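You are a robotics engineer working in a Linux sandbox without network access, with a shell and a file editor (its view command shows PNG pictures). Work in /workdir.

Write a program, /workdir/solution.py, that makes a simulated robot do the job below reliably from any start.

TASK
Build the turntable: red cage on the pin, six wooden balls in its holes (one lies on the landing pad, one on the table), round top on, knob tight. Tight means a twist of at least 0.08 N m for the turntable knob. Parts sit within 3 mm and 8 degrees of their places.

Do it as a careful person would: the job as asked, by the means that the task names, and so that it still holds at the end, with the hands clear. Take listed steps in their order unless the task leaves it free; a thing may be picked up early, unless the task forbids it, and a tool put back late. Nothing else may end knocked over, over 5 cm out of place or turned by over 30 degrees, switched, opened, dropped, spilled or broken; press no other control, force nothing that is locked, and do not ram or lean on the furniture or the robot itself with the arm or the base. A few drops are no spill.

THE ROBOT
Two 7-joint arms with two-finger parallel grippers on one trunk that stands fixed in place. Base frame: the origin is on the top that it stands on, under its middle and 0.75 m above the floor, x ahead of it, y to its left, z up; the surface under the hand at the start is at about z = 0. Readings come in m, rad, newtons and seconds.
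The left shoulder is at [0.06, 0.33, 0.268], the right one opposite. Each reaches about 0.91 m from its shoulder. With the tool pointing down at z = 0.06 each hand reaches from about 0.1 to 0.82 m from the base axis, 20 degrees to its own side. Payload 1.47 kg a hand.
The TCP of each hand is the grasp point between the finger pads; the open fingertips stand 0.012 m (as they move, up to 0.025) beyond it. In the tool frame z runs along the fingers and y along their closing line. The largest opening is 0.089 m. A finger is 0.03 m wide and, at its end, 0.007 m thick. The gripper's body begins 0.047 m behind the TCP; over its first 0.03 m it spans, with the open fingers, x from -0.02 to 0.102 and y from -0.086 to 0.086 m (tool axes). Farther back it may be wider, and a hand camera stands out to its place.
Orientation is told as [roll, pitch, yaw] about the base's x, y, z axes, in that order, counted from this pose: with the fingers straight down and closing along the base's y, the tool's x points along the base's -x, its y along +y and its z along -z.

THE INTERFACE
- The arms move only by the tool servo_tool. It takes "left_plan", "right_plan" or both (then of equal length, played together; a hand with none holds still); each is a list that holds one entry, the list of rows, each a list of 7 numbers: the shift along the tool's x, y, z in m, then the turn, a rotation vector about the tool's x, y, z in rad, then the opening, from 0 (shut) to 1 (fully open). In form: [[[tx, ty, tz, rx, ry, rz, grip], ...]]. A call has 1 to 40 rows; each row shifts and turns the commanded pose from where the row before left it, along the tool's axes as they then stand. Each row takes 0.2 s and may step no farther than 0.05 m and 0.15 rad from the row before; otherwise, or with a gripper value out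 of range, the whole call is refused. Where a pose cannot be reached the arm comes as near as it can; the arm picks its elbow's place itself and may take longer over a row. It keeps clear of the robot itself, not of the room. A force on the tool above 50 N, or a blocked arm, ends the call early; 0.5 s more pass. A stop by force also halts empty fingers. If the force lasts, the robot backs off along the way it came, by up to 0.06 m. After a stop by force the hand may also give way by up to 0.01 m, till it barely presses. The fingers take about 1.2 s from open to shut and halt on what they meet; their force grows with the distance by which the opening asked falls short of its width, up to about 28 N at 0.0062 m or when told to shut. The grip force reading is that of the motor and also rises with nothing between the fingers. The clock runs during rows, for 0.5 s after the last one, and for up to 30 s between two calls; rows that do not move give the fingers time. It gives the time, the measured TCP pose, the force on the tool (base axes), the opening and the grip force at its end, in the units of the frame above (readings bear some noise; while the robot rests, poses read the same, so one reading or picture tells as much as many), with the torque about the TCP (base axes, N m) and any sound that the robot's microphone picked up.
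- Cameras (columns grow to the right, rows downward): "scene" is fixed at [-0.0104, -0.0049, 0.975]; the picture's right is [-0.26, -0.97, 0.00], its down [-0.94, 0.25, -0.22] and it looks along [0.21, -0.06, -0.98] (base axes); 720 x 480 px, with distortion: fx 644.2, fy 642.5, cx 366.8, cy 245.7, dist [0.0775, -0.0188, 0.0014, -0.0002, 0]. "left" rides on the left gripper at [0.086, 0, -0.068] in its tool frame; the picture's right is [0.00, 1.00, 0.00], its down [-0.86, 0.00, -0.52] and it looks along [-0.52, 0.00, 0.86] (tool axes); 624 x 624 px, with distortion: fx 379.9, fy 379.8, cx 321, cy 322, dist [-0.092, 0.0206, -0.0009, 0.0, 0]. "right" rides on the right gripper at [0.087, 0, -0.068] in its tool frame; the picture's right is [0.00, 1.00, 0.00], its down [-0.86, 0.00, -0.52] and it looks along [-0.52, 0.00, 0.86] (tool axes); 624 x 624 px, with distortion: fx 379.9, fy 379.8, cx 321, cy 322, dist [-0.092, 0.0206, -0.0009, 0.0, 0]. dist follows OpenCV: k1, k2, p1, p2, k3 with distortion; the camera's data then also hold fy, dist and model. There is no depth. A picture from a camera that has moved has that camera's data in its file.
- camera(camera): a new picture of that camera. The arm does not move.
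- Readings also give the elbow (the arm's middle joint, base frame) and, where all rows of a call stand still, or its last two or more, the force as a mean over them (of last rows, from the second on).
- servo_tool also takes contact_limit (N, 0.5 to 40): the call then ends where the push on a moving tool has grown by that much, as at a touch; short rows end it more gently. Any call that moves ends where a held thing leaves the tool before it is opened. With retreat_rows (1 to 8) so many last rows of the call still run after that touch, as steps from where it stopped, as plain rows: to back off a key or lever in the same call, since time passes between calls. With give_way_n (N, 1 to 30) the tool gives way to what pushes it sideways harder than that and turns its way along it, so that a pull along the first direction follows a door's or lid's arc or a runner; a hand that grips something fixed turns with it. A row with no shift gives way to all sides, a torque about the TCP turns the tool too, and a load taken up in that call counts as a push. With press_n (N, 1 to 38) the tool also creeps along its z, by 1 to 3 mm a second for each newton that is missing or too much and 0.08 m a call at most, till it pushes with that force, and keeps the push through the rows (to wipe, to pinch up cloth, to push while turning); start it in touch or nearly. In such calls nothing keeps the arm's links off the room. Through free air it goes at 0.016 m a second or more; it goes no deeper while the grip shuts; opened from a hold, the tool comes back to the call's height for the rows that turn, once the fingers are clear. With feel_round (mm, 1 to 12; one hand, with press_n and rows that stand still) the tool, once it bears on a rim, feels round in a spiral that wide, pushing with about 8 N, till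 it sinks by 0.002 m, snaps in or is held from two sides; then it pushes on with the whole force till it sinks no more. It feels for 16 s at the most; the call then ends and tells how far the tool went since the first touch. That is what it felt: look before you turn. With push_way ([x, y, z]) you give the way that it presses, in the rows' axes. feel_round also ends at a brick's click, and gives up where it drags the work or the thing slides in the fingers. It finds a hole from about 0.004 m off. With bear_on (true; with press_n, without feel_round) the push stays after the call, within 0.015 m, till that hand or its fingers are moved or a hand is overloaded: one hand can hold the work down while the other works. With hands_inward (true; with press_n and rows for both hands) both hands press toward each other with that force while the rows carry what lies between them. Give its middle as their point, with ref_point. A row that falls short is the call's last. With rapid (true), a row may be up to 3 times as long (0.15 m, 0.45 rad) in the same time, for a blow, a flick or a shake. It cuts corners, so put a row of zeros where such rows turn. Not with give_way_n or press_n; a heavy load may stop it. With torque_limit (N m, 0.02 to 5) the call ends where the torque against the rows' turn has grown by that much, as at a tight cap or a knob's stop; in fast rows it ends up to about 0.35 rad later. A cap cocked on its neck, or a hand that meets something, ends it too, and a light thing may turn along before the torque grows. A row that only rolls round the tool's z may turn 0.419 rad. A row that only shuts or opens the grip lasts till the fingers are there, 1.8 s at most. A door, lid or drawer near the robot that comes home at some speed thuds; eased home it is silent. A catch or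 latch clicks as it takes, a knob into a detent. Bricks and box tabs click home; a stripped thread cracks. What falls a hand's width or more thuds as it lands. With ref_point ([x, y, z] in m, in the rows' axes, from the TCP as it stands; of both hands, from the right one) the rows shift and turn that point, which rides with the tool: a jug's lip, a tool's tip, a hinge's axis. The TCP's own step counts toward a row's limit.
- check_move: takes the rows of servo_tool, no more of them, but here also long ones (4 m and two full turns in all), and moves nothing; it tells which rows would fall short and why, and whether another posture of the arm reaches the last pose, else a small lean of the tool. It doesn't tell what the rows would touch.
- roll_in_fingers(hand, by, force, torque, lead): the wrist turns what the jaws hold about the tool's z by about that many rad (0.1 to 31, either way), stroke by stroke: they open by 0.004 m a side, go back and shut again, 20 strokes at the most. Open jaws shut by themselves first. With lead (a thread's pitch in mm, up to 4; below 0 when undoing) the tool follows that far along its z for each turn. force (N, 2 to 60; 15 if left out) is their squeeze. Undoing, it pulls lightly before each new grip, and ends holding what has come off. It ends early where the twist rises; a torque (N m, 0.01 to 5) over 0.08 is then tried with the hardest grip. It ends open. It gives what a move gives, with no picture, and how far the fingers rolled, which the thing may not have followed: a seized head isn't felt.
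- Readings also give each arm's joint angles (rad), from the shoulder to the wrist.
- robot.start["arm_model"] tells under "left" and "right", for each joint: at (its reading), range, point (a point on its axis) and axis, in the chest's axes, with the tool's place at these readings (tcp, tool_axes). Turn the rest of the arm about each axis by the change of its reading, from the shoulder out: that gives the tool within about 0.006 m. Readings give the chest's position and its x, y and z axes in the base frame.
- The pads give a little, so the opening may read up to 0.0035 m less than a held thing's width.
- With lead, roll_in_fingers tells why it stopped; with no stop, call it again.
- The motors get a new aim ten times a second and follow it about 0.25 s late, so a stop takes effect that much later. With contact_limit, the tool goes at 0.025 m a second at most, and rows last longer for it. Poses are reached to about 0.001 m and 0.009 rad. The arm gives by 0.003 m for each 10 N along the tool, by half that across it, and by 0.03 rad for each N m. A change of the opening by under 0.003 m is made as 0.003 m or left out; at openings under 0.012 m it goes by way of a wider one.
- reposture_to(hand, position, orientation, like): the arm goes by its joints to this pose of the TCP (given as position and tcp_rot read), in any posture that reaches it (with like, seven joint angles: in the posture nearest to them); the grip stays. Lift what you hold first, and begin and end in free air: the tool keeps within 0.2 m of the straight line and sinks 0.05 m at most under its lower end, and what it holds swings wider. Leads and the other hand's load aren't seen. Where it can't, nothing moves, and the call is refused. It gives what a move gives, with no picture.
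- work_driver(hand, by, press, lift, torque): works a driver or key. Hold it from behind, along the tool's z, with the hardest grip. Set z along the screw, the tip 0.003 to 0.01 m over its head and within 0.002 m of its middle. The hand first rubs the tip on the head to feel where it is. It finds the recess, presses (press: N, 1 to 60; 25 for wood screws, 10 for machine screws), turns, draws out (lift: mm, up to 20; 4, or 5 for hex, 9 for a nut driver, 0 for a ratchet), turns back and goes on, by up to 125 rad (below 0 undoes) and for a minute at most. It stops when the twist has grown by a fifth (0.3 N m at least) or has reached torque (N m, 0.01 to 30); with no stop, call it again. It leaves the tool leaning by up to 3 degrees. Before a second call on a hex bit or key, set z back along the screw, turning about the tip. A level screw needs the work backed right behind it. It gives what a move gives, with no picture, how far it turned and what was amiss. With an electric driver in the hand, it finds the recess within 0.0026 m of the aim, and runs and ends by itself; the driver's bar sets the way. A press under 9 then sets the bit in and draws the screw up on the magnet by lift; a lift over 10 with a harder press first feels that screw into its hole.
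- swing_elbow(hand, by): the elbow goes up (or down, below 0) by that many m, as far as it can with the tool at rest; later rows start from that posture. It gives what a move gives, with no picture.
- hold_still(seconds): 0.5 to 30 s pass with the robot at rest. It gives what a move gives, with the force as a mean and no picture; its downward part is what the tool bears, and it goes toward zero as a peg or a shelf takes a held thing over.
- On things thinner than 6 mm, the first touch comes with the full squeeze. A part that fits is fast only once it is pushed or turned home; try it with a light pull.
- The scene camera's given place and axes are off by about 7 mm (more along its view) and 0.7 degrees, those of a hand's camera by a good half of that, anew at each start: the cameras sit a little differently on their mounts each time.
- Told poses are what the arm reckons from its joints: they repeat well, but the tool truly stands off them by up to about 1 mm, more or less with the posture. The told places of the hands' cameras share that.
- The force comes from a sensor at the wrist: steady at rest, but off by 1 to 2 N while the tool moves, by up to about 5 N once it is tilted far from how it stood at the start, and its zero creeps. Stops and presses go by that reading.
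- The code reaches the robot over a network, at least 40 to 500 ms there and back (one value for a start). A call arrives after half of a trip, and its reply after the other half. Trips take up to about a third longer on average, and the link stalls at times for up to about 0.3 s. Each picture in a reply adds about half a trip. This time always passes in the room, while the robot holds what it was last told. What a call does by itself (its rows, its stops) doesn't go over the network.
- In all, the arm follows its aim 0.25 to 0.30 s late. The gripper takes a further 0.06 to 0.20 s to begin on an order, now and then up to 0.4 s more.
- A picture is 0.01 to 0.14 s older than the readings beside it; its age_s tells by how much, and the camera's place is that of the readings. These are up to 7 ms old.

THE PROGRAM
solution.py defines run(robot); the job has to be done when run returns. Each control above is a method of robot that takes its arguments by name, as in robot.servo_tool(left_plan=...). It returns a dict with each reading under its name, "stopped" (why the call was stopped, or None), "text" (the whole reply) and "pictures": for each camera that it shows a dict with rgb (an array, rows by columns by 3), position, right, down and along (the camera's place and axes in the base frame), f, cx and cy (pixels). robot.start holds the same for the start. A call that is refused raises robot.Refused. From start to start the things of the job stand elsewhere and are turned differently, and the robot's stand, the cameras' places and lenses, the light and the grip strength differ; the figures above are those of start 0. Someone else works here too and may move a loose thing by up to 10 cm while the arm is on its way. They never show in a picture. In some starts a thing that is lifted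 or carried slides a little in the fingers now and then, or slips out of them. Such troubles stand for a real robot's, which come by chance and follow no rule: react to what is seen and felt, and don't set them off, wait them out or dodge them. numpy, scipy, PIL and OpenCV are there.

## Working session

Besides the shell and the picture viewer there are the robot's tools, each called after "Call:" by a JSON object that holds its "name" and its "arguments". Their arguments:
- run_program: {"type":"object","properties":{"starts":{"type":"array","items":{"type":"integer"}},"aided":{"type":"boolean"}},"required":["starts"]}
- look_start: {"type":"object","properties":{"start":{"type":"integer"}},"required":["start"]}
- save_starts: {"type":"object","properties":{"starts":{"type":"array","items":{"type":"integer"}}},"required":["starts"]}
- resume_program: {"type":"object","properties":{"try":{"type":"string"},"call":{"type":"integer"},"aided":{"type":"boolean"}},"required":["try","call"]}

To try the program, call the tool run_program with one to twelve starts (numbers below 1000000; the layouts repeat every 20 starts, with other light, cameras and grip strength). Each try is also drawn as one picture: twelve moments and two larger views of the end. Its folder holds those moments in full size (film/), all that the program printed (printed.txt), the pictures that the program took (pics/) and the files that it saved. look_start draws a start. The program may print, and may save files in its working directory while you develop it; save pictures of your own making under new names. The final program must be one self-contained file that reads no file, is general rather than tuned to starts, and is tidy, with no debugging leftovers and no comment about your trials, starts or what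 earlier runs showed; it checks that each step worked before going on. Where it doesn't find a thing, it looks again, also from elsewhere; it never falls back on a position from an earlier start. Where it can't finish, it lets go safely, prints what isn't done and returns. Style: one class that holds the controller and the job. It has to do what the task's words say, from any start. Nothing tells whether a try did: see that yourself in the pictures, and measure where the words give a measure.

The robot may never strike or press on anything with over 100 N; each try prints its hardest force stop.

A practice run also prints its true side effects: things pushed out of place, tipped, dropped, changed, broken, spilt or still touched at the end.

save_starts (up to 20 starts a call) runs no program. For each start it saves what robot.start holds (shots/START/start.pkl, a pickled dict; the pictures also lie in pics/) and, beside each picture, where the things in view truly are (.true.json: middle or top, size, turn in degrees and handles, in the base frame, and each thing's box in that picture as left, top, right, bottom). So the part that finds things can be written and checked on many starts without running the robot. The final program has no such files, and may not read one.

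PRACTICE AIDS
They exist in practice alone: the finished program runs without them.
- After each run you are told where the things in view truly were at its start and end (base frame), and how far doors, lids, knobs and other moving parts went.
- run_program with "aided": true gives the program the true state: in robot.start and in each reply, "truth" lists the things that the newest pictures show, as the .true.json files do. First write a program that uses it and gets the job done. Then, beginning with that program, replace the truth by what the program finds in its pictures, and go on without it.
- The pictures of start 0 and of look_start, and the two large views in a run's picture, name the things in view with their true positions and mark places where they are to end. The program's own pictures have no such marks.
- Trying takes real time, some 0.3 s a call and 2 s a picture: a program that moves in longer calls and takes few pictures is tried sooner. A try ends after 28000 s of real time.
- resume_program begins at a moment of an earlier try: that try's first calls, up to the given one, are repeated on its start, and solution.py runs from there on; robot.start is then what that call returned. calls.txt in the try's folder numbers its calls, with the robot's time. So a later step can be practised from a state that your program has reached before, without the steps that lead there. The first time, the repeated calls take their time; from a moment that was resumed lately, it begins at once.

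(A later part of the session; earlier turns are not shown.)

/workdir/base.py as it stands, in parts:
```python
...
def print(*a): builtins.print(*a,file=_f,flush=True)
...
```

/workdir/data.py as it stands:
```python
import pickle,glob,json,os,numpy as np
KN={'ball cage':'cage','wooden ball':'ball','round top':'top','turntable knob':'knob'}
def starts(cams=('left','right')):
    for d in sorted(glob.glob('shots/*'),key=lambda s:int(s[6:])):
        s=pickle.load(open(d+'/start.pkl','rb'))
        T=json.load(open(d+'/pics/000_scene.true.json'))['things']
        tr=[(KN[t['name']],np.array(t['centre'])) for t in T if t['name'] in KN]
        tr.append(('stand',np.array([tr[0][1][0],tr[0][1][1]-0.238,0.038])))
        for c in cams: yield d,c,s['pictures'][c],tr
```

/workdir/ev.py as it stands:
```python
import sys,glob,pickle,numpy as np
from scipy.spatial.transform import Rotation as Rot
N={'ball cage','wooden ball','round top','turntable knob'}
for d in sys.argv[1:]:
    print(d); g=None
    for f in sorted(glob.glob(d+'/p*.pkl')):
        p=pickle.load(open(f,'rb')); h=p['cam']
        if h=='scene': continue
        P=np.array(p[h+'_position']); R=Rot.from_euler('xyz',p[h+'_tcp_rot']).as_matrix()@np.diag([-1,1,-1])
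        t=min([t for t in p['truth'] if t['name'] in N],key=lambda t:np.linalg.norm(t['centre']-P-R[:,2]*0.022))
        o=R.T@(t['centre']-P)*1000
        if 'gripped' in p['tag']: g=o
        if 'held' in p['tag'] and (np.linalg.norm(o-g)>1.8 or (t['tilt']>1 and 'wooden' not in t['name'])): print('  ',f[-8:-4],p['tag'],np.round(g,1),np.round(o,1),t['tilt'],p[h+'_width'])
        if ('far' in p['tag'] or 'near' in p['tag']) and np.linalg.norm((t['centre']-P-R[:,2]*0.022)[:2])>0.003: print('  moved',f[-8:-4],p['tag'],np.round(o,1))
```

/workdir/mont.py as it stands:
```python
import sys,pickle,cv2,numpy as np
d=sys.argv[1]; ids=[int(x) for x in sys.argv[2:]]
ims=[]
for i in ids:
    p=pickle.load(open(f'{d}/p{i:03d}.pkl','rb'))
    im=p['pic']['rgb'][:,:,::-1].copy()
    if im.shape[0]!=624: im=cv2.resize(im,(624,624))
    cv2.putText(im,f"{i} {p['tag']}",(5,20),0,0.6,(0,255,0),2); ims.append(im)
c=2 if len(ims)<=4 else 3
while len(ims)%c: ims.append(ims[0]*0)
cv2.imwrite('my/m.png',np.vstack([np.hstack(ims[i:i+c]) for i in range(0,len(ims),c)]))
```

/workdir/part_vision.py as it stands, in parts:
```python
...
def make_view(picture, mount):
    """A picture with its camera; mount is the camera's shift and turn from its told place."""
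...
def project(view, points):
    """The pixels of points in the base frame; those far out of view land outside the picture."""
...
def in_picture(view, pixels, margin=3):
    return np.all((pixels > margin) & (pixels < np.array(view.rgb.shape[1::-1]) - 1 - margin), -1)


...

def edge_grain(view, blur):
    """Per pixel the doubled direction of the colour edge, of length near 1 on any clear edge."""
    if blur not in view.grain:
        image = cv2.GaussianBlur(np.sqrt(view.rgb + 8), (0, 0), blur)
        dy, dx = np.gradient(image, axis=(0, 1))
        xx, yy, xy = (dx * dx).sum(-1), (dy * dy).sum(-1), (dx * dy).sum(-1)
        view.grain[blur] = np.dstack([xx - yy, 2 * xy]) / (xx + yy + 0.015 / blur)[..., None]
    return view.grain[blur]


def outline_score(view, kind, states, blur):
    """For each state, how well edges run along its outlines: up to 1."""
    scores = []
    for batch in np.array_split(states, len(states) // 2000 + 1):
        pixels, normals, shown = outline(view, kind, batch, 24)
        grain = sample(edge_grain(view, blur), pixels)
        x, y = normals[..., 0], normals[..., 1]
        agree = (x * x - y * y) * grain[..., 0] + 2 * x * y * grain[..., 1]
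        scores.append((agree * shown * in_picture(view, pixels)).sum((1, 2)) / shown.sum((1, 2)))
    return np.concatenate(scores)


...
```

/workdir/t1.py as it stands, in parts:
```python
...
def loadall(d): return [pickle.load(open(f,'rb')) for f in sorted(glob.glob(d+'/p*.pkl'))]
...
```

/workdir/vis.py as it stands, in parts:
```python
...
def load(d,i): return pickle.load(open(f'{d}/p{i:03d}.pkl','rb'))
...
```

View /workdir/my/m.png

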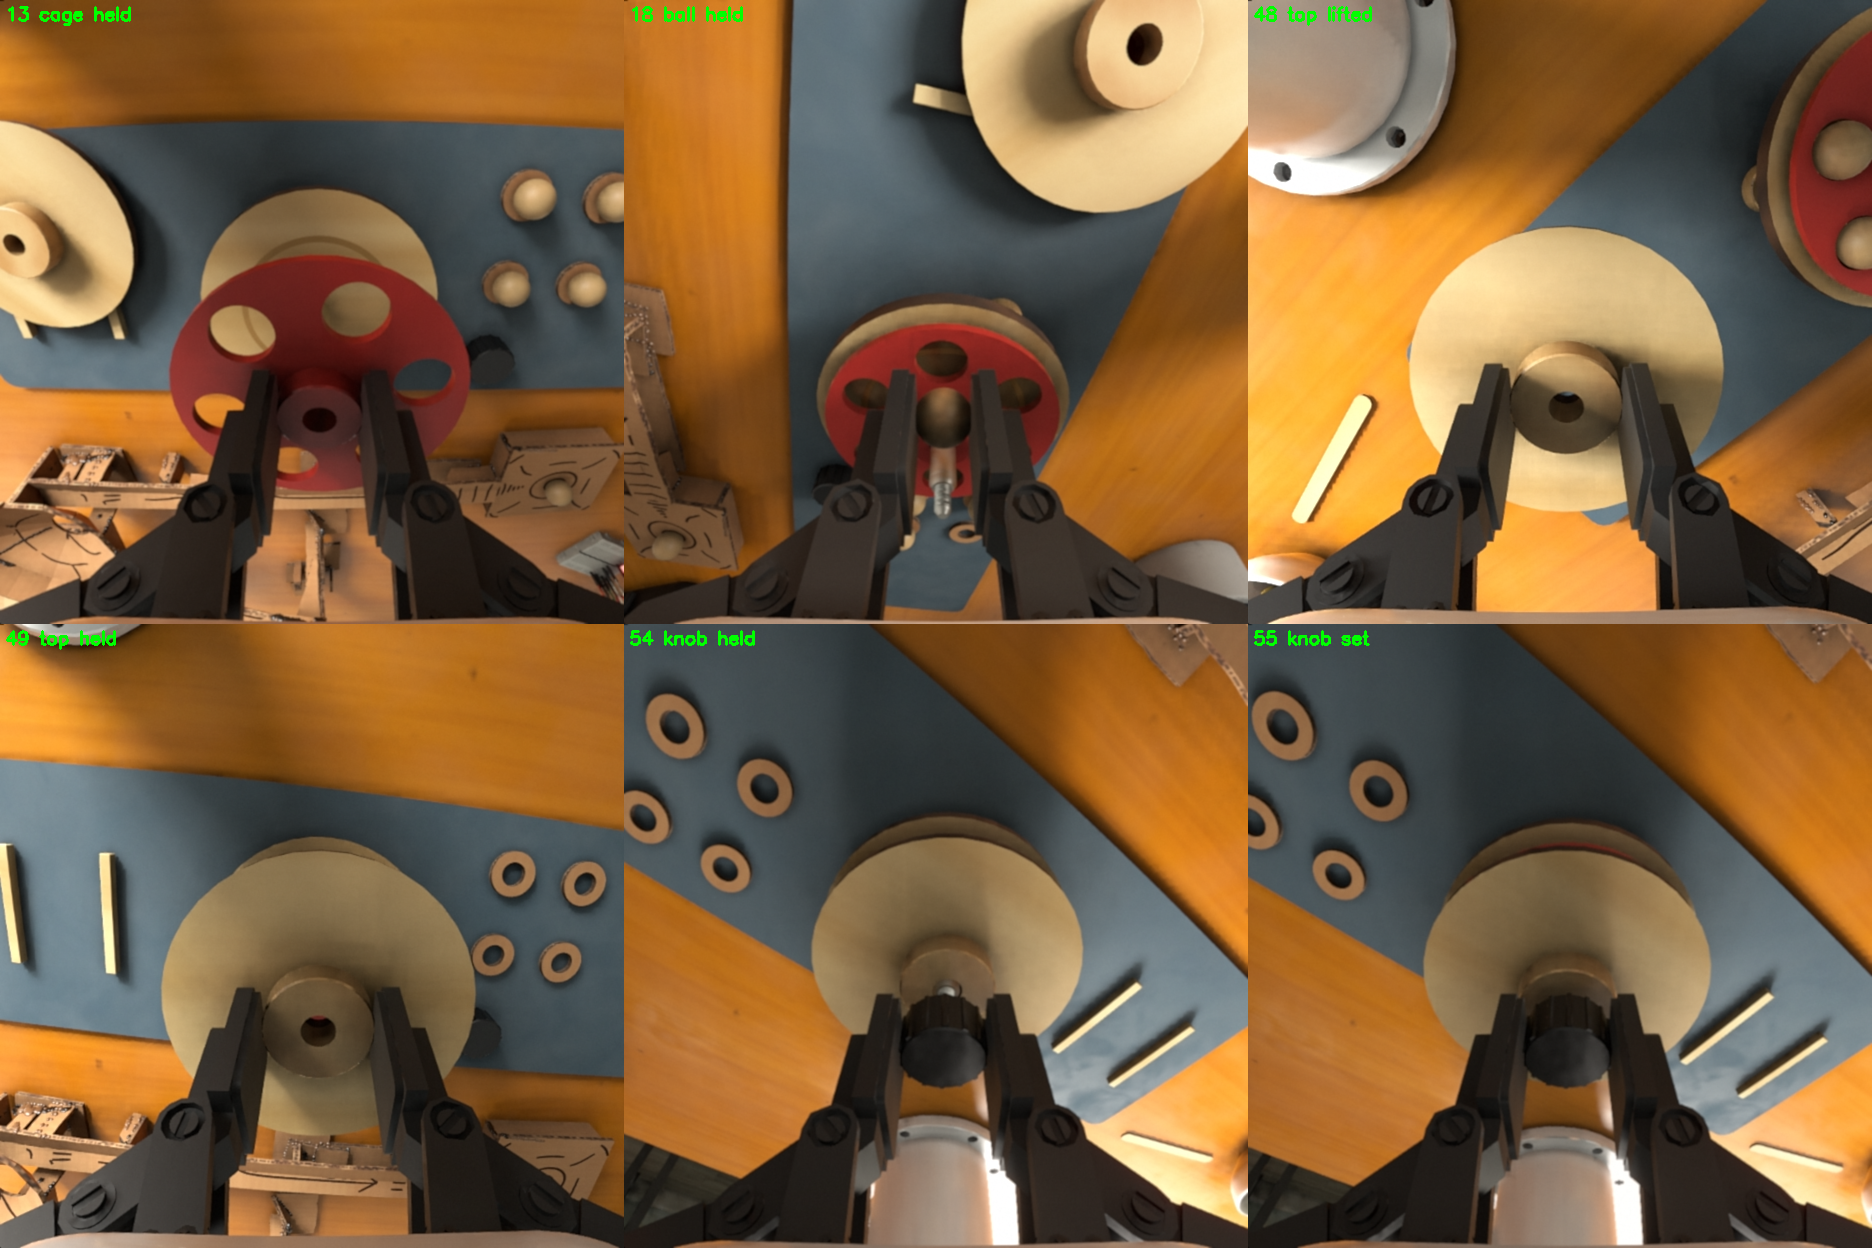

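```bash
cd /workdir && python3 ev.py runs/005_start3 runs/007* && python3 - <<'EOF'
import re
s=open('part_vision.py').read()
old=s[s.index('def edge_grain'):s.index('def outline_score')]
new='''def edge_grain(view, blur):
    """Per pixel the doubled direction of the colour edge: of length near 1 on any clear edge,
    and near 0 on smooth shading."""
    if blur not in view.grain:
        image = cv2.GaussianBlur(np.sqrt(view.rgb + 8), (0, 0), blur)
        dy, dx = np.gradient(image, axis=(0, 1))
        xx, yy, xy = (dx * dx).sum(-1), (dy * dy).sum(-1), (dx * dy).sum(-1)
        energy = xx + yy + 1e-9
        weight = 1 / (energy + 0.015 / blur)
        if blur < 1:
            weight *= np.clip(2 - 2 * cv2.GaussianBlur(energy, (0, 0), 2) / energy, 0, 1)
        view.grain[blur] = np.dstack([xx - yy, 2 * xy]) * weight[..., None]
    return view.grain[blur]


'''
open('part_vision.py','w').write(s.replace(old,new))
EOF
python3 t5.py; grep -h -A12 "knob held" runs/005_start3/log.txt | cut -c1-250; tail -30 runs/006_start3/log.txt | cut -c1-400
```

```text
runs/005_start3
runs/007_start14
runs/007_start15
   p018 ball held [-0.3  0.  19. ] [-0.3  0.3 16.5] 101 0.0188
   p043 ball held [-0.3 -0.6 18.6] [-0.3 -0.1 14. ] 98 0.0188
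runs/007_start23
runs/007_start4
   p018 ball held [ 0.  -0.5 18.8] [-0.8  1.1 17.9] 101 0.0188
runs/007_start8
   p043 ball held [ 0.5 -0.1 19.2] [ 0.7  0.5 17.1] 97 0.0188
c[-0.5  0.3  1. ] 0.91 b[-0.9  0.5  1.4] 0.71 b[-0.8  0.6  1.4] 0.75 b[-0.8  0.5  1.2] 0.71 b[-0.4  0.6  0.7] 0.75 b[-0.7  0.3  0.3] 0.65 b[-0.9 -0.1  1.6] 0.52 t[0.6 0.6 0.2] 0.84 k[ 0.1  0.2 -0.7] 0.71 1.6s
     ball [(0.42, 0.6), (0.53, 0.67), (0.48, 0.69), (0.52, 0.62), (0.57, 0.65)] FALSE [(0.22, 0.42), (0.12, 0.35), (0.0, 0.0)]
     knob [(0.55, 0.81)] FALSE [(0.0, 0.23), (0.0, 0.08)]
c[0.5 0.  0.8] 0.90 b[0.7 0.  0.6] 0.81 b[1.  0.1 0.1] 0.85 b[ 0.7 -0.   0.9] 0.83 b[0.2 0.1 1.5] 0.85 b[1.2 0.5 0.8] 0.77 b[ 1.2 -0.1  0. ] 0.67 t[-0.4 -0.4  0.6] 0.89 k[-0.3 -0.3  2. ] 0.69 1.4s
     ball [(0.53, 0.69), (0.55, 0.77), (0.41, 0.56), (0.55, 0.75), (0.44, 0.62)] FALSE [(0.0, 0.0)]
     knob [(0.47, 0.65)] FALSE [(0.0, 0.27), (0.0, 0.25), (0.0, 0.23)]
c[ 0.7 -1.2  0.6] 0.85 b[ 0.4 -0.8  0.7] 0.67 b[ 0.3 -0.6  1.2] 0.75 b[ 0.6 -0.7  0.9] 0.75 b[ 0.7 -0.6  0.1] 0.85 b[ 1.3 -0.8  0. ] 0.71 b[ 0.4 -0.9  0.9] 0.56 t[-1.2 -0.2  0.3] 0.84 k[-0.9 -0.7  3.3] 0.54 1.7s
     ball [(0.0, 0.0), (0.52, 0.71), (0.56, 0.65), (0.51, 0.69), (0.48, 0.71), (0.35, 0.48)] FALSE [(0.18, 0.5), (0.17, 0.38)]
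     knob [(0.45, 0.77)] FALSE [(0.0, 0.27), (0.0, 0.27)]
c[0.4 0.6 0.6] 0.88 b[0.9 0.5 0.2] 0.79 b[-0.4  0.8  2.1] 0.79 b[0.3 0.8 1.1] 0.75 b[0.1 0.9 1.3] 0.77 b[0.2 0.7 0.5] 0.81 b[0.2 0.5 0.2] 0.56 t[-0.6 -1.2  0.2] 0.90 k[0.7 0.3 0.1] 0.73 1.7s
     ball [(0.32, 0.5), (0.29, 0.5), (0.33, 0.54), (0.31, 0.44), (0.39, 0.62)] FALSE [(0.0, 0.0)]
     knob [(0.26, 0.42)] FALSE [(0.0, 0.27), (0.0, 0.25)]
c[ 0.4 -0.4  0.3] 0.83 b[-0.1 -0.1  1.7] 0.81 b[-0.1 -0.1  1.5] 0.77 b[ 0.3 -0.   1.4] 0.75 b[ 0.1 -0.   1.6] 0.77 b[0.1 0.2 0.8] 0.73 b[ 0.  -0.1  0.5] 0.58 t[0.5 1.  0.7] 0.84 k[0.2 0.  1. ] 0.58 1.7s
     ball [(0.5, 0.77), (0.48, 0.71), (0.39, 0.54), (0.43, 0.71), (0.37, 0.73)] FALSE [(0.27, 0.4), (0.0, 0.0)]
     knob [(0.46, 0.69)] FALSE []
c[ 0.4 -0.8  0.6] 0.86 b[ 0.8 -0.8  0.6] 0.85 b[ 0.1 -0.6  1.8] 0.83 b[-0.  -0.4  2. ] 0.81 b[-0.1 -0.4  2.2] 0.77 b[ 1.3 -0.3  0.5] 0.83 b[ 0.1 -0.6  0.1] 0.83 t[-1.   0.8 -0.2] 0.83 k[ 0.2 -0.4  1.8] 0.40 1.5s
     ball [(0.0, 0.0), (0.45, 0.58), (0.54, 0.73), (0.52, 0.79), (0.52, 0.75), (0.42, 0.71)] FALSE []
     knob [(0.11, 0.25)] FALSE [(0.0, 0.0)]
pic 54 left knob held
   true turntable knob [0.312, -0.139, 0.1] 128.0 0
t=262.0 l [0.3096, -0.1391, 0.1111] e [-0.4  0.9  0. ] [0.002, -0.002, -2.483] F [-0.7, 0.2, 0.4] T [-0.09, -0.01, 0.01] w 0.028 27.4 STOP stopped in row 13 (left hand): the force on the tool changed by as much as was asked; the commanded pose now li
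pic 55 left knob set
   true turntable knob [0.311, -0.138, 0.09] 128.0 1
t=268.8 l [0.3106, -0.1391, 0.1101] e [0. 0. 0.] [0.004, 0.002, 0.601] F [-0.7, 0.7, 2.9] T [0.02, 0.02, 0.03] w 0.028 27.8  
pic 56 left knob started
   true turntable knob [0.31, -0.139, 0.089] -56.0 0
t=331.3 l [0.3088, -0.1397, 0.1085] e [0. 0. 0.] [0.012, -0.009, -0.803] F [0.0, 0.5, 0.2] T [-0.07, 0.0, 0.02] w 0.042 0.1  {'fingers rolled': 17.104, 'strokes': 6}
['time: 331.3', 'fingers rolled: 17.104', 'strokes: 6']
pic 57 left rolled
   true turntable knob [0.31, -0.139, 0.087] 44.0 0
t=393.2 l [0.3077, -0.14, 0.1078] e [0. 0. 0.] [0.004, -0.009, -1.335] F [0.1, 0.5, 0.0] T [-0.06, 0.01, 0.02] w 0.042 0.1  {'fingers rolled': 16.232, 'strokes': 6}
t=461.2 l [0.3096, -0.1398, 0.1048] e [-0.4 -0.3  0.3] [-0.001, 0.0, 1.885] F [0.2, 0.2, 0.2] T [-0.03, 0.03, 0.34] w 0.028 27.5  
t=462.9 l [0.3096, -0.1399, 0.1047] e [-0.4 -0.4  0.2] [-0.002, 0.002, 1.857] F [-0.2, 0.0, 0.1] T [-0.03, 0.01, 0.37] w 0.028 27.3  
t=464.6 l [0.3095, -0.14, 0.1047] e [-0.5 -0.5  0.2] [-0.002, 0.002, 1.82] F [0.1, -0.1, 0.3] T [-0.04, 0.08, 0.33] w 0.028 27.7  
t=466.3 l [0.3094, -0.1401, 0.1047] e [-0.6 -0.6  0.2] [0.0, 0.002, 1.794] F [-0.1, -0.1, -0.1] T [-0.04, 0.05, 0.32] w 0.028 28.1  
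t=468.1 l [0.3095, -0.1395, 0.1047] e [-0.5  0.   0.2] [0.002, 0.004, 1.766] F [-1.6, -0.7, 0.1] T [-0.14, 0.13, 0.27] w 0.028 28.1  
pic 4 left t
   true turntable knob [0.31, -0.138, 0.084] 126.0 0
t=470.4 l [0.3096, -0.1395, 0.1048] e [-0.4  0.   0.3] [0.002, 0.0, 1.731] F [-0.7, -0.2, 0.2] T [-0.07, 0.03, 0.26] w 0.028 27.3  
t=472.1 l [0.3095, -0.1396, 0.1047] e [-0.5 -0.1  0.2] [0.002, 0.002, 1.702] F [0.0, -0.2, -0.1] T [-0.01, 0.06, 0.19] w 0.0276 27.8  
t=473.8 l [0.3095, -0.1396, 0.1047] e [-0.5 -0.1  0.2] [0.002, 0.002, 1.674] F [-0.2, 0.0, 0.0] T [-0.05, 0.02, 0.25] w 0.0276 28.4  
t=475.5 l [0.3094, -0.1397, 0.1047] e [-0.6 -0.2  0.2] [0.002, 0.002, 1.648] F [-0.2, 0.1, -0.2] T [-0.05, 0.03, 0.31] w 0.0276 28.1  
t=477.2 l [0.3094, -0.1398, 0.1047] e [-0.6 -0.3  0.2] [0.002, 0.002, 1.616] F [-0.2, 0.1, 0.0] T [-0.05, 0.04, 0.36] w 0.0276 27.9  
pic 5 left t
   true turntable knob [0.31, -0.138, 0.084] 126.0 0
t=479.3 l [0.3093, -0.1398, 0.1047] e [-0.7 -0.3  0.2] [0.002, 0.002, 1.608] F [0.4, 0.3, 0.4] T [-0.03, 0.06, 0.02] w 0.0396 0.1  
t=481.1 l [0.3092, -0.1398, 0.1047] e [-0.8 -0.3  0.2] [0.002, 0.002, 1.608] F [0.0, 0.2, 0.3] T [-0.02, 0.09, 0.03] w 0.0276 27.9  
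t=482.8 l [0.3095, -0.1395, 0.1047] e [-0.5  0.   0.2] [0.002, 0.001, 1.632] F [0.3, -0.1, 0.0] T [-0.08, 0.08, -0.04] w 0.0276 27.5  
t=484.5 l [0.3095, -0.1397, 0.1047] e [-0.5 -0.2  0.2] [0.002, 0.002, 1.658] F [0.4, 0.1, 0.3] T [-0.03, 0.06, -0.11] w 0.0276 28.3  
t=486.3 l [0.3094, -0.1397, 0.1047] e [-0.6 -0.2  0.2] [0.002, 0.002, 1.691] F [0.5, 0.3, 0.2] T [-0.04, 0.08, -0.09] w 0.0276 27.6  
t=488.0 l [0.3094, -0.1397, 0.1047] e [-0.6 -0.2  0.2] [0.002, 0.002, 1.719] F [0.1, 0.1, 0.2] T [-0.01, 0.03, -0.11] w 0.0276 27.6  
t=489.7 l [0.3094, -0.1397, 0.1047] e [-0.6 -0.2  0.2] [0.002, 0.002, 1.751] F [0.1, 0.7, 0.0] T [-0.09, 0.02, -0.09] w 0.0276 27.6  
pic 6 left t
   true turntable knob [0.31, -0.138, 0.084] 135.0 0
t=492.0 l [0.3094, -0.1398, 0.1047] e [-0.6 -0.3  0.2] [0.001, 0.001, 1.782] F [0.4, 0.5, 0.0] T [-0.05, 0.04, -0.1] w 0.0276 27.8  
t=493.7 l [0.3094, -0.1398, 0.1047] e [-0.6 -0.3  0.2] [0.002, 0.002, 1.808] F [0.6, 0.4, -0.1] T [-0.03, 0.05, -0.1] w 0.0276 28.0  
t=495.4 l [0.3094, -0.1397, 0.1047] e [-0.6 -0.2  0.2] [0.002, 0.001, 1.839] F [0.2, 0.1, 0.2] T [0.02, -0.01, -0.08] w 0.0276 27.3  
t=497.1 l [0.3094, -0.1397, 0.1047] e [-0.6 -0.2  0.2] [0.002, 0.002, 1.867] F [0.2, 0.4, 0.3] T [-0.02, 0.0, -0.06] w 0.0276 27.8  
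t=498.8 l [0.3095, -0.1397, 0.1047] e [-0.5 -0.2  0.2] [0.002, 0.001, 1.904] F [0.1, 0.4, 0.0] T [-0.04, 0.0, -0.05] w 0.0276 27.6  
pic 7 left t
   true turntable knob [0.31, -0.139, 0.084] 143.0 0
```

```bash
cd /workdir && head -42 runs/006_start3/log.txt | cut -c1-190; tail -12 runs/005_start3/log.txt | cut -c1-500; grep -h STOP runs/00[57]*/log.txt | sed 's/.*STOP//' | sed 's/row [0-9]*//' | cut -c1-400 | sort | uniq -c
```

```text
t=419.5 l [0.3104, -0.1397, 0.104] e [ 0.4 -0.2 -0.5] [0.002, 0.002, 2.504] F [-0.1, 0.5, 0.0] T [-0.06, -0.02, 0.02] w 0.0416 0.1  
t=421.2 l [0.3102, -0.1399, 0.104] e [ 0.2 -0.4 -0.5] [0.002, 0.002, 2.503] F [-0.2, 0.3, 0.1] T [-0.07, -0.02, 0.02] w 0.0276 28.1  
t=422.9 l [0.3102, -0.1398, 0.104] e [ 0.2 -0.3 -0.5] [0.0, 0.001, 2.48] F [-0.1, 0.7, 0.0] T [-0.02, -0.03, 0.13] w 0.0276 27.8  
t=424.6 l [0.3101, -0.1401, 0.1039] e [ 0.1 -0.6 -0.6] [0.0, 0.002, 2.447] F [0.2, 0.3, -0.1] T [-0.05, 0.0, 0.16] w 0.0276 28.2  
t=426.3 l [0.3102, -0.1402, 0.1039] e [ 0.2 -0.7 -0.6] [0.0, 0.002, 2.424] F [0.3, -0.1, 0.1] T [-0.07, 0.03, 0.35] w 0.0276 28.1  
t=428.0 l [0.3102, -0.1404, 0.1039] e [ 0.2 -0.9 -0.6] [0.0, 0.003, 2.4] F [0.0, -0.2, 0.3] T [-0.08, 0.0, 0.38] w 0.0276 28.2  
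t=429.7 l [0.31, -0.1402, 0.1039] e [ 0.  -0.7 -0.6] [0.0, 0.004, 2.367] F [-0.5, 0.3, 0.2] T [-0.01, 0.04, 0.42] w 0.0276 27.8  
pic 0 left t
   true turntable knob [0.31, -0.139, 0.084] 127.0 0
t=432.0 l [0.3101, -0.1405, 0.1039] e [ 0.1 -1.  -0.6] [0.0, 0.003, 2.342] F [0.5, -0.9, -0.1] T [-0.04, 0.06, 0.45] w 0.0276 27.9  
t=433.8 l [0.3098, -0.1402, 0.1039] e [-0.2 -0.7 -0.6] [0.0, 0.003, 2.307] F [-0.5, 0.6, 0.4] T [-0.02, 0.07, 0.39] w 0.0276 28.4  
t=435.5 l [0.3099, -0.14, 0.1039] e [-0.1 -0.5 -0.6] [0.0, 0.004, 2.273] F [0.0, 1.3, 0.3] T [-0.02, 0.02, 0.37] w 0.028 27.9  
t=438.0 l [0.3098, -0.1399, 0.1039] e [-0.2 -0.4 -0.6] [0.0, 0.002, 2.246] F [-0.2, 0.9, 0.0] T [-0.08, 0.04, 0.35] w 0.028 28.2  
t=439.7 l [0.3099, -0.1399, 0.104] e [-0.1 -0.4 -0.5] [0.0, 0.002, 2.216] F [0.0, 0.3, 0.2] T [-0.1, 0.0, 0.33] w 0.028 27.6  
pic 1 left t
   true turntable knob [0.31, -0.139, 0.084] 126.0 0
t=442.0 l [0.3098, -0.1396, 0.104] e [-0.2 -0.1 -0.5] [0.002, 0.003, 2.187] F [-0.1, -0.1, 0.1] T [-0.03, -0.01, 0.32] w 0.028 28.7  
t=443.7 l [0.3099, -0.1396, 0.1041] e [-0.1 -0.1 -0.4] [0.002, 0.004, 2.157] F [-0.1, 0.1, -0.1] T [-0.06, 0.01, 0.29] w 0.028 27.5  
t=445.4 l [0.3098, -0.1396, 0.1042] e [-0.2 -0.1 -0.3] [0.003, 0.004, 2.122] F [0.1, -0.1, 0.1] T [-0.01, 0.03, 0.25] w 0.028 28.1  
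t=447.1 l [0.3097, -0.1396, 0.1043] e [-0.3 -0.1 -0.2] [0.0, 0.002, 2.091] F [-0.2, 0.2, 0.2] T [-0.05, -0.03, 0.19] w 0.0276 28.1  
t=448.8 l [0.3097, -0.1396, 0.1045] e [-0.3 -0.1  0. ] [0.0, 0.002, 2.059] F [0.0, 0.3, 0.2] T [-0.06, -0.01, 0.21] w 0.0276 27.6  
pic 2 left t
   true turntable knob [0.31, -0.138, 0.084] 126.0 0
t=451.2 l [0.3096, -0.1397, 0.1049] e [-0.4 -0.2  0.4] [0.0, 0.002, 2.032] F [-0.1, 0.3, -0.2] T [-0.08, 0.01, 0.25] w 0.0276 27.6  
t=452.9 l [0.3096, -0.1397, 0.1049] e [-0.4 -0.2  0.4] [0.0, 0.002, 2.004] F [0.0, 0.3, -0.2] T [-0.08, 0.02, 0.28] w 0.0272 27.9  
t=454.6 l [0.3096, -0.1397, 0.105] e [-0.4 -0.2  0.5] [0.002, 0.002, 1.979] F [0.2, -0.1, 0.0] T [-0.04, 0.06, 0.32] w 0.0276 27.9  
t=457.1 l [0.3097, -0.1397, 0.105] e [-0.3 -0.2  0.5] [0.002, 0.002, 1.95] F [0.4, -0.1, 0.2] T [-0.04, 0.07, 0.37] w 0.0276 27.5  
t=458.8 l [0.3097, -0.1397, 0.1049] e [-0.3 -0.2  0.4] [0.002, 0.003, 1.919] F [-0.5, -0.2, 0.0] T [-0.02, -0.03, 0.46] w 0.0276 27.9  
pic 3 left t
   true turntable knob [0.31, -0.138, 0.084] 126.0 0
t=461.2 l [0.3096, -0.1398, 0.1048] e [-0.4 -0.3  0.3] [-0.001, 0.0, 1.885] F [0.2, 0.2, 0.2] T [-0.03, 0.03, 0.34] w 0.028 27.5  
t=462.9 l [0.3096, -0.1399, 0.1047] e [-0.4 -0.4  0.2] [-0.002, 0.002, 1.857] F [-0.2, 0.0, 0.1] T [-0.03, 0.01, 0.37] w 0.028 27.3  
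t=464.6 l [0.3095, -0.14, 0.1047] e [-0.5 -0.5  0.2] [-0.002, 0.002, 1.82] F [0.1, -0.1, 0.3] T [-0.04, 0.08, 0.33] w 0.028 27.7  
t=466.3 l [0.3094, -0.1401, 0.1047] e [-0.6 -0.6  0.2] [0.0, 0.002, 1.794] F [-0.1, -0.1, -0.1] T [-0.04, 0.05, 0.32] w 0.028 28.1  
t=468.1 l [0.3095, -0.1395, 0.1047] e [-0.5  0.   0.2] [0.002, 0.004, 1.766] F [-1.6, -0.7, 0.1] T [-0.14, 0.13, 0.27] w 0.028 28.1  
pic 4 left t
   true turntable knob [0.31, -0.138, 0.084] 126.0 0
t=470.4 l [0.3096, -0.1395, 0.1048] e [-0.4  0.   0.3] [0.002, 0.0, 1.731] F [-0.7, -0.2, 0.2] T [-0.07, 0.03, 0.26] w 0.028 27.3  
t=472.1 l [0.3095, -0.1396, 0.1047] e [-0.5 -0.1  0.2] [0.002, 0.002, 1.702] F [0.0, -0.2, -0.1] T [-0.01, 0.06, 0.19] w 0.0276 27.8  
t=473.8 l [0.3095, -0.1396, 0.1047] e [-0.5 -0.1  0.2] [0.002, 0.002, 1.674] F [-0.2, 0.0, 0.0] T [-0.05, 0.02, 0.25] w 0.0276 28.4  
t=475.5 l [0.3094, -0.1397, 0.1047] e [-0.6 -0.2  0.2] [0.002, 0.002, 1.648] F [-0.2, 0.1, -0.2] T [-0.05, 0.03, 0.31] w 0.0276 28.1  
t=477.2 l [0.3094, -0.1398, 0.1047] e [-0.6 -0.3  0.2] [0.002, 0.002, 1.616] F [-0.2, 0.1, 0.0] T [-0.05, 0.04, 0.36] w 0.0276 27.9  
t=393.2 l [0.3077, -0.14, 0.1078] e [0. 0. 0.] [0.004, -0.009, -1.335] F [0.1, 0.5, 0.0] T [-0.06, 0.01, 0.02] w 0.042 0.1  {'fingers rolled': 16.232, 'strokes': 6}
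['time: 393.2', 'fingers rolled: 16.232', 'strokes: 6']
pic 58 left rolled
   true turntable knob [0.31, -0.139, 0.084] -167.0 0
t=417.1 l [0.3088, -0.1393, 0.108] e [0. 0. 0.] [0.002, 0.012, 1.781] F [0.1, 0.3, 0.0] T [-0.03, 0.0, 0.02] w 0.0416 0.1 STOP the twist at the wrist rose to the torque asked for {'fingers rolled': 0.716, 'strokes': 2}
['time: 417.1', 'fingers rolled: 0.716', 'strokes: 2', 'stopped: the twist at the wrist rose to the torque asked for']
pic 59 left rolled
   true turntable knob [0.31, -0.139, 0.084] 131.0 0
t=419.2 l [0.3088, -0.1393, 0.1079] e [ 0.   0.  -0.1] [0.002, 0.012, 1.781] F [0.3, 0.4, 0.3] T [-0.05, 0.03, 0.03] w 0.0496 0.1  
t=420.8 l [0.3085, -0.1396, 0.1682] e [-0.3 -0.3  0.2] [0.002, 0.012, 1.781] F [0.0, 0.1, -0.2] T [0.0, -0.02, 0.02] w 0.0496 0.1  
pic 60 left done
t=426.1 l [0.2986, 0.2196, 0.3001] e [-1.4 -0.4  0.1] [0.0, -0.004, 0.077] F [0.4, 0.2, 0.0] T [-0.02, 0.05, 0.03] w 0.0496 0.0  
      1  stopped in  (left hand): the force on the tool changed by as much as was asked; the commanded pose now lies on the row's line, as far along as the tool got {'stopped in row 10 (left hand)': "the force on the tool changed by as much as was asked; the commanded pose now lies on the row's line, as far along as the tool got"}
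      3  stopped in  (left hand): the force on the tool changed by as much as was asked; the commanded pose now lies on the row's line, as far along as the tool got {'stopped in row 13 (left hand)': "the force on the tool changed by as much as was asked; the commanded pose now lies on the row's line, as far along as the tool got"}
      1  stopped in  (left hand): the force on the tool changed by as much as was asked; the commanded pose now lies on the row's line, as far along as the tool got {'stopped in row 14 (left hand)': "the force on the tool changed by as much as was asked; the commanded pose now lies on the row's line, as far along as the tool got"}
      1  stopped in  (left hand): the force on the tool changed by as much as was asked; the commanded pose now lies on the row's line, as far along as the tool got {'stopped in row 29 (left hand)': "the force on the tool changed by as much as was asked; the commanded pose now lies on the row's line, as far along as the tool got"}
      1  stopped in  (left hand): the force on the tool changed by as much as was asked; the commanded pose now lies on the row's line, as far along as the tool got {'stopped in row 8 (left hand)': "the force on the tool changed by as much as was asked; the commanded pose now lies on the row's line, as far along as the tool got"}
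      1  stopped in  (right hand): the force on the tool changed by as much as was asked; the commanded pose now lies on the row's line, as far along as the tool got {'stopped in row 20 (right hand)': "the force on the tool changed by as much as was asked; the commanded pose now lies on the row's line, as far along as the tool got"}
      1  the twist at the wrist rose to the torque asked for {'fingers rolled': 0.716, 'strokes': 2}
```

```bash
cd /workdir && python3 mont.py runs/007_start8 4 0 5 9 14 44
```

```text
(no output)
```

View /workdir/my/m.png

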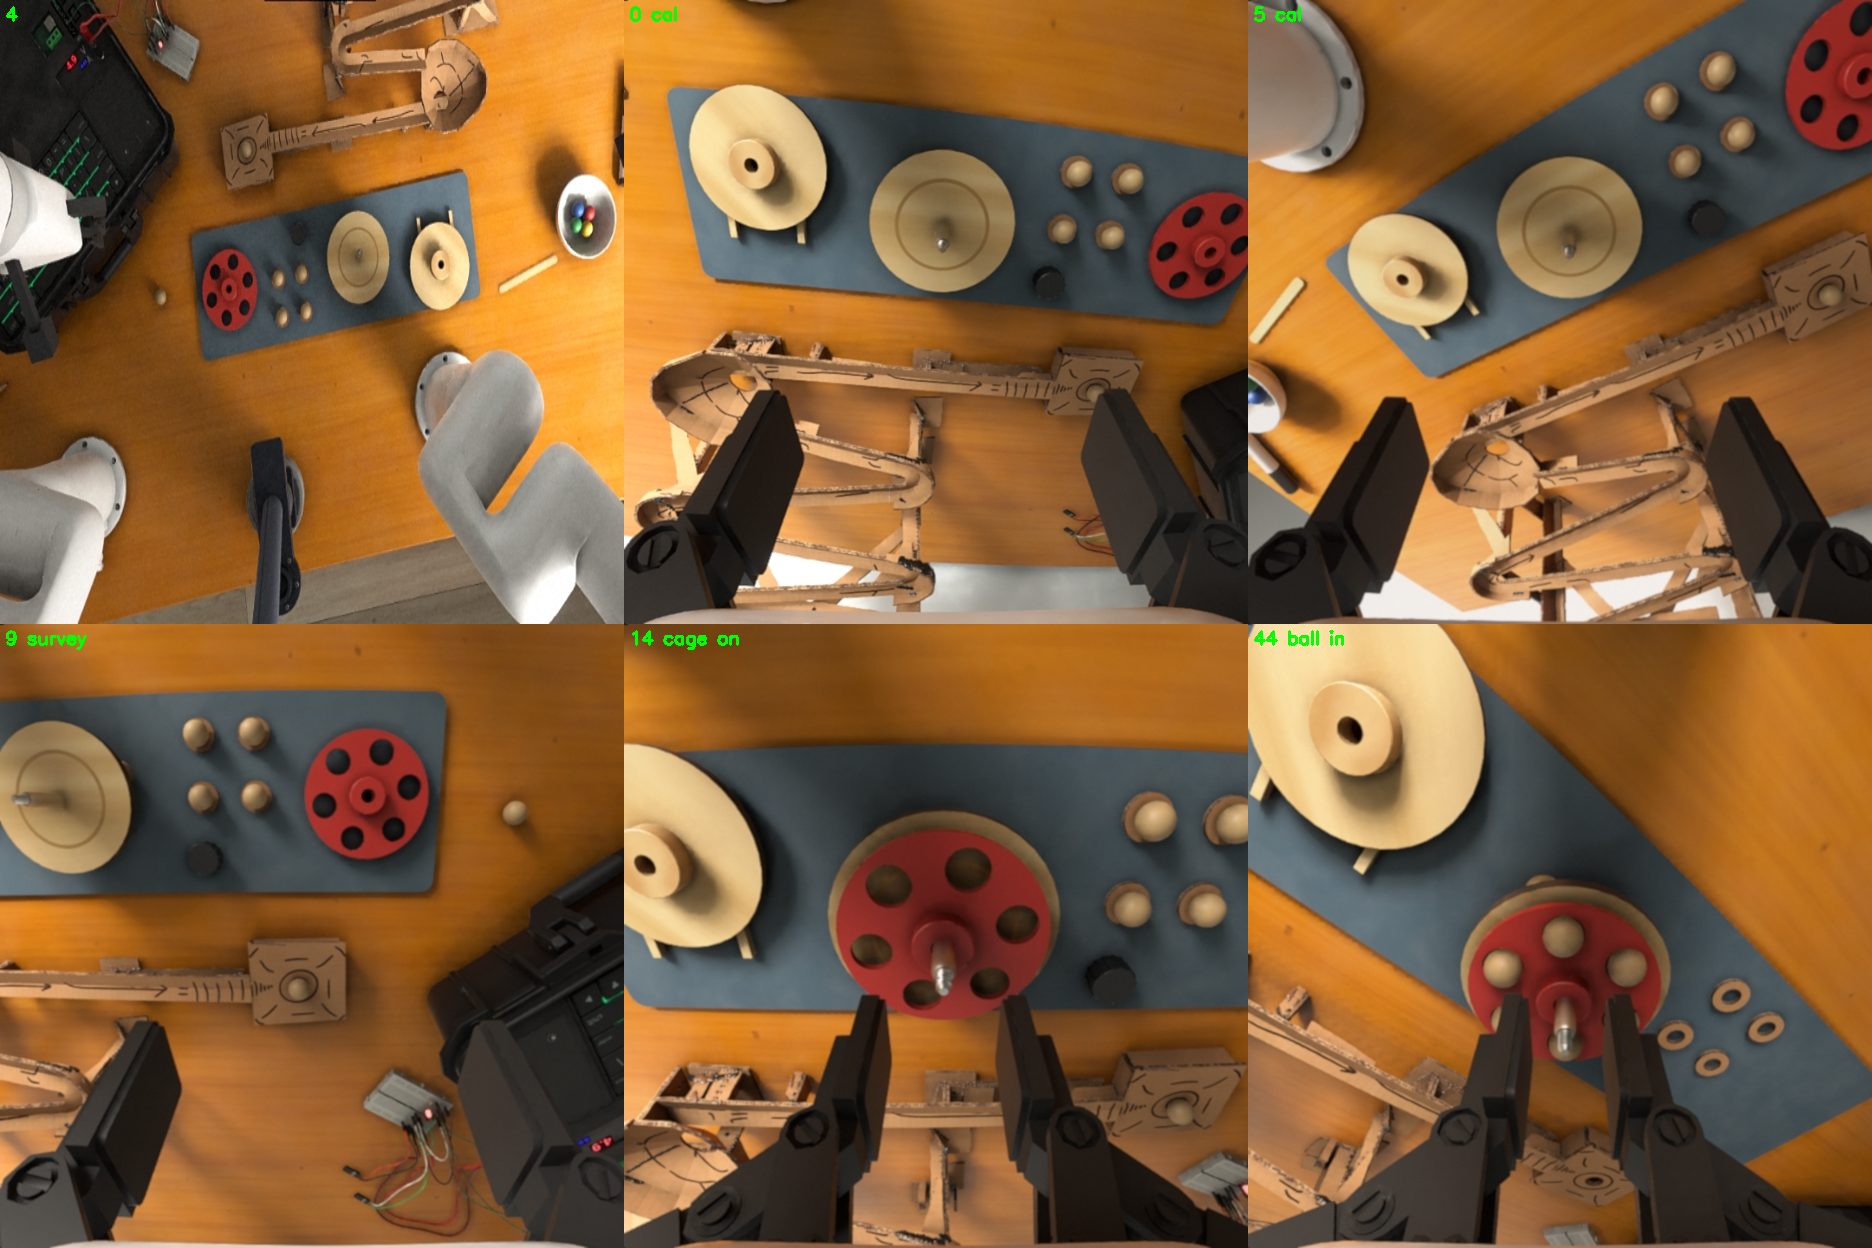

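```bash
cd /workdir && cat > t8.py <<'EOF'
from t1 import *
D=['runs/005_start3']+sorted(glob.glob('runs/007*'))
def floor(c):
    r,g,b=np.moveaxis(c+1.0,-1,0)
    return ((b<0.42*g)&(g>0.42*r))|(g+b>2.15*r+4)
G=np.stack(np.meshgrid(np.arange(-0.1,0.8,0.01),np.arange(-0.75,0.6,0.01),np.arange(0.03,0.25,0.01),indexing='ij'),-1)
ims=[];ms=[]
for d in D:
    P=loadall(d); M,S=pickle.load(open(d+'/cal.pk','rb')); seen=np.zeros(G.shape[:3]); free=seen.copy(); t=time.time()
    for i,p in enumerate(P[:41]):
        if p['tag'] not in('cal','survey','wooden ball far'): continue
        v=make_view(p['pic'],M[p['cam']]); px=project(v,G)
        ok=in_picture(v,px)&((px[...,1]<365)|((abs(px[...,0]-312)<140)&(px[...,1]<590)&(p['tag']!='wooden ball far')))
        m=cv2.erode(floor(v.rgb).astype(np.uint8),np.ones((5,5)))
        if i==9: ms.append(cv2.resize((v.rgb[:,:,::-1]*(1-m[...,None])+m[...,None]*np.array([0,200,0])).astype(np.uint8),(270,270)))
        q=px[ok].astype(int); seen[ok]+=1; free[ok]+=m[q[:,1],q[:,0]]
    occ=(seen>=2)&(free<=0.1*seen)
    H=(occ*G[...,2]).max(-1); print(time.time()-t)
    im=cv2.applyColorMap((H/0.25*255).astype(np.uint8),cv2.COLORMAP_JET)
    for t in P[9]['truth']:
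        if 'key' not in t['name']: im[int(round((t['centre'][0]+0.1)*100)),int(round((t['centre'][1]+0.75)*100))]=255
    ims.append(cv2.resize(im[::-1,::-1],None,fx=4,fy=4,interpolation=0))
cv2.imwrite('my/m.png',np.vstack([np.hstack(ims[:3]),np.hstack(ims[3:]),np.hstack(ms)]))
EOF
python3 t8.py
```

```text
0.5885782241821289
0.47049665451049805
0.45370054244995117
0.45168089866638184
0.4355485439300537
0.4408237934112549
```

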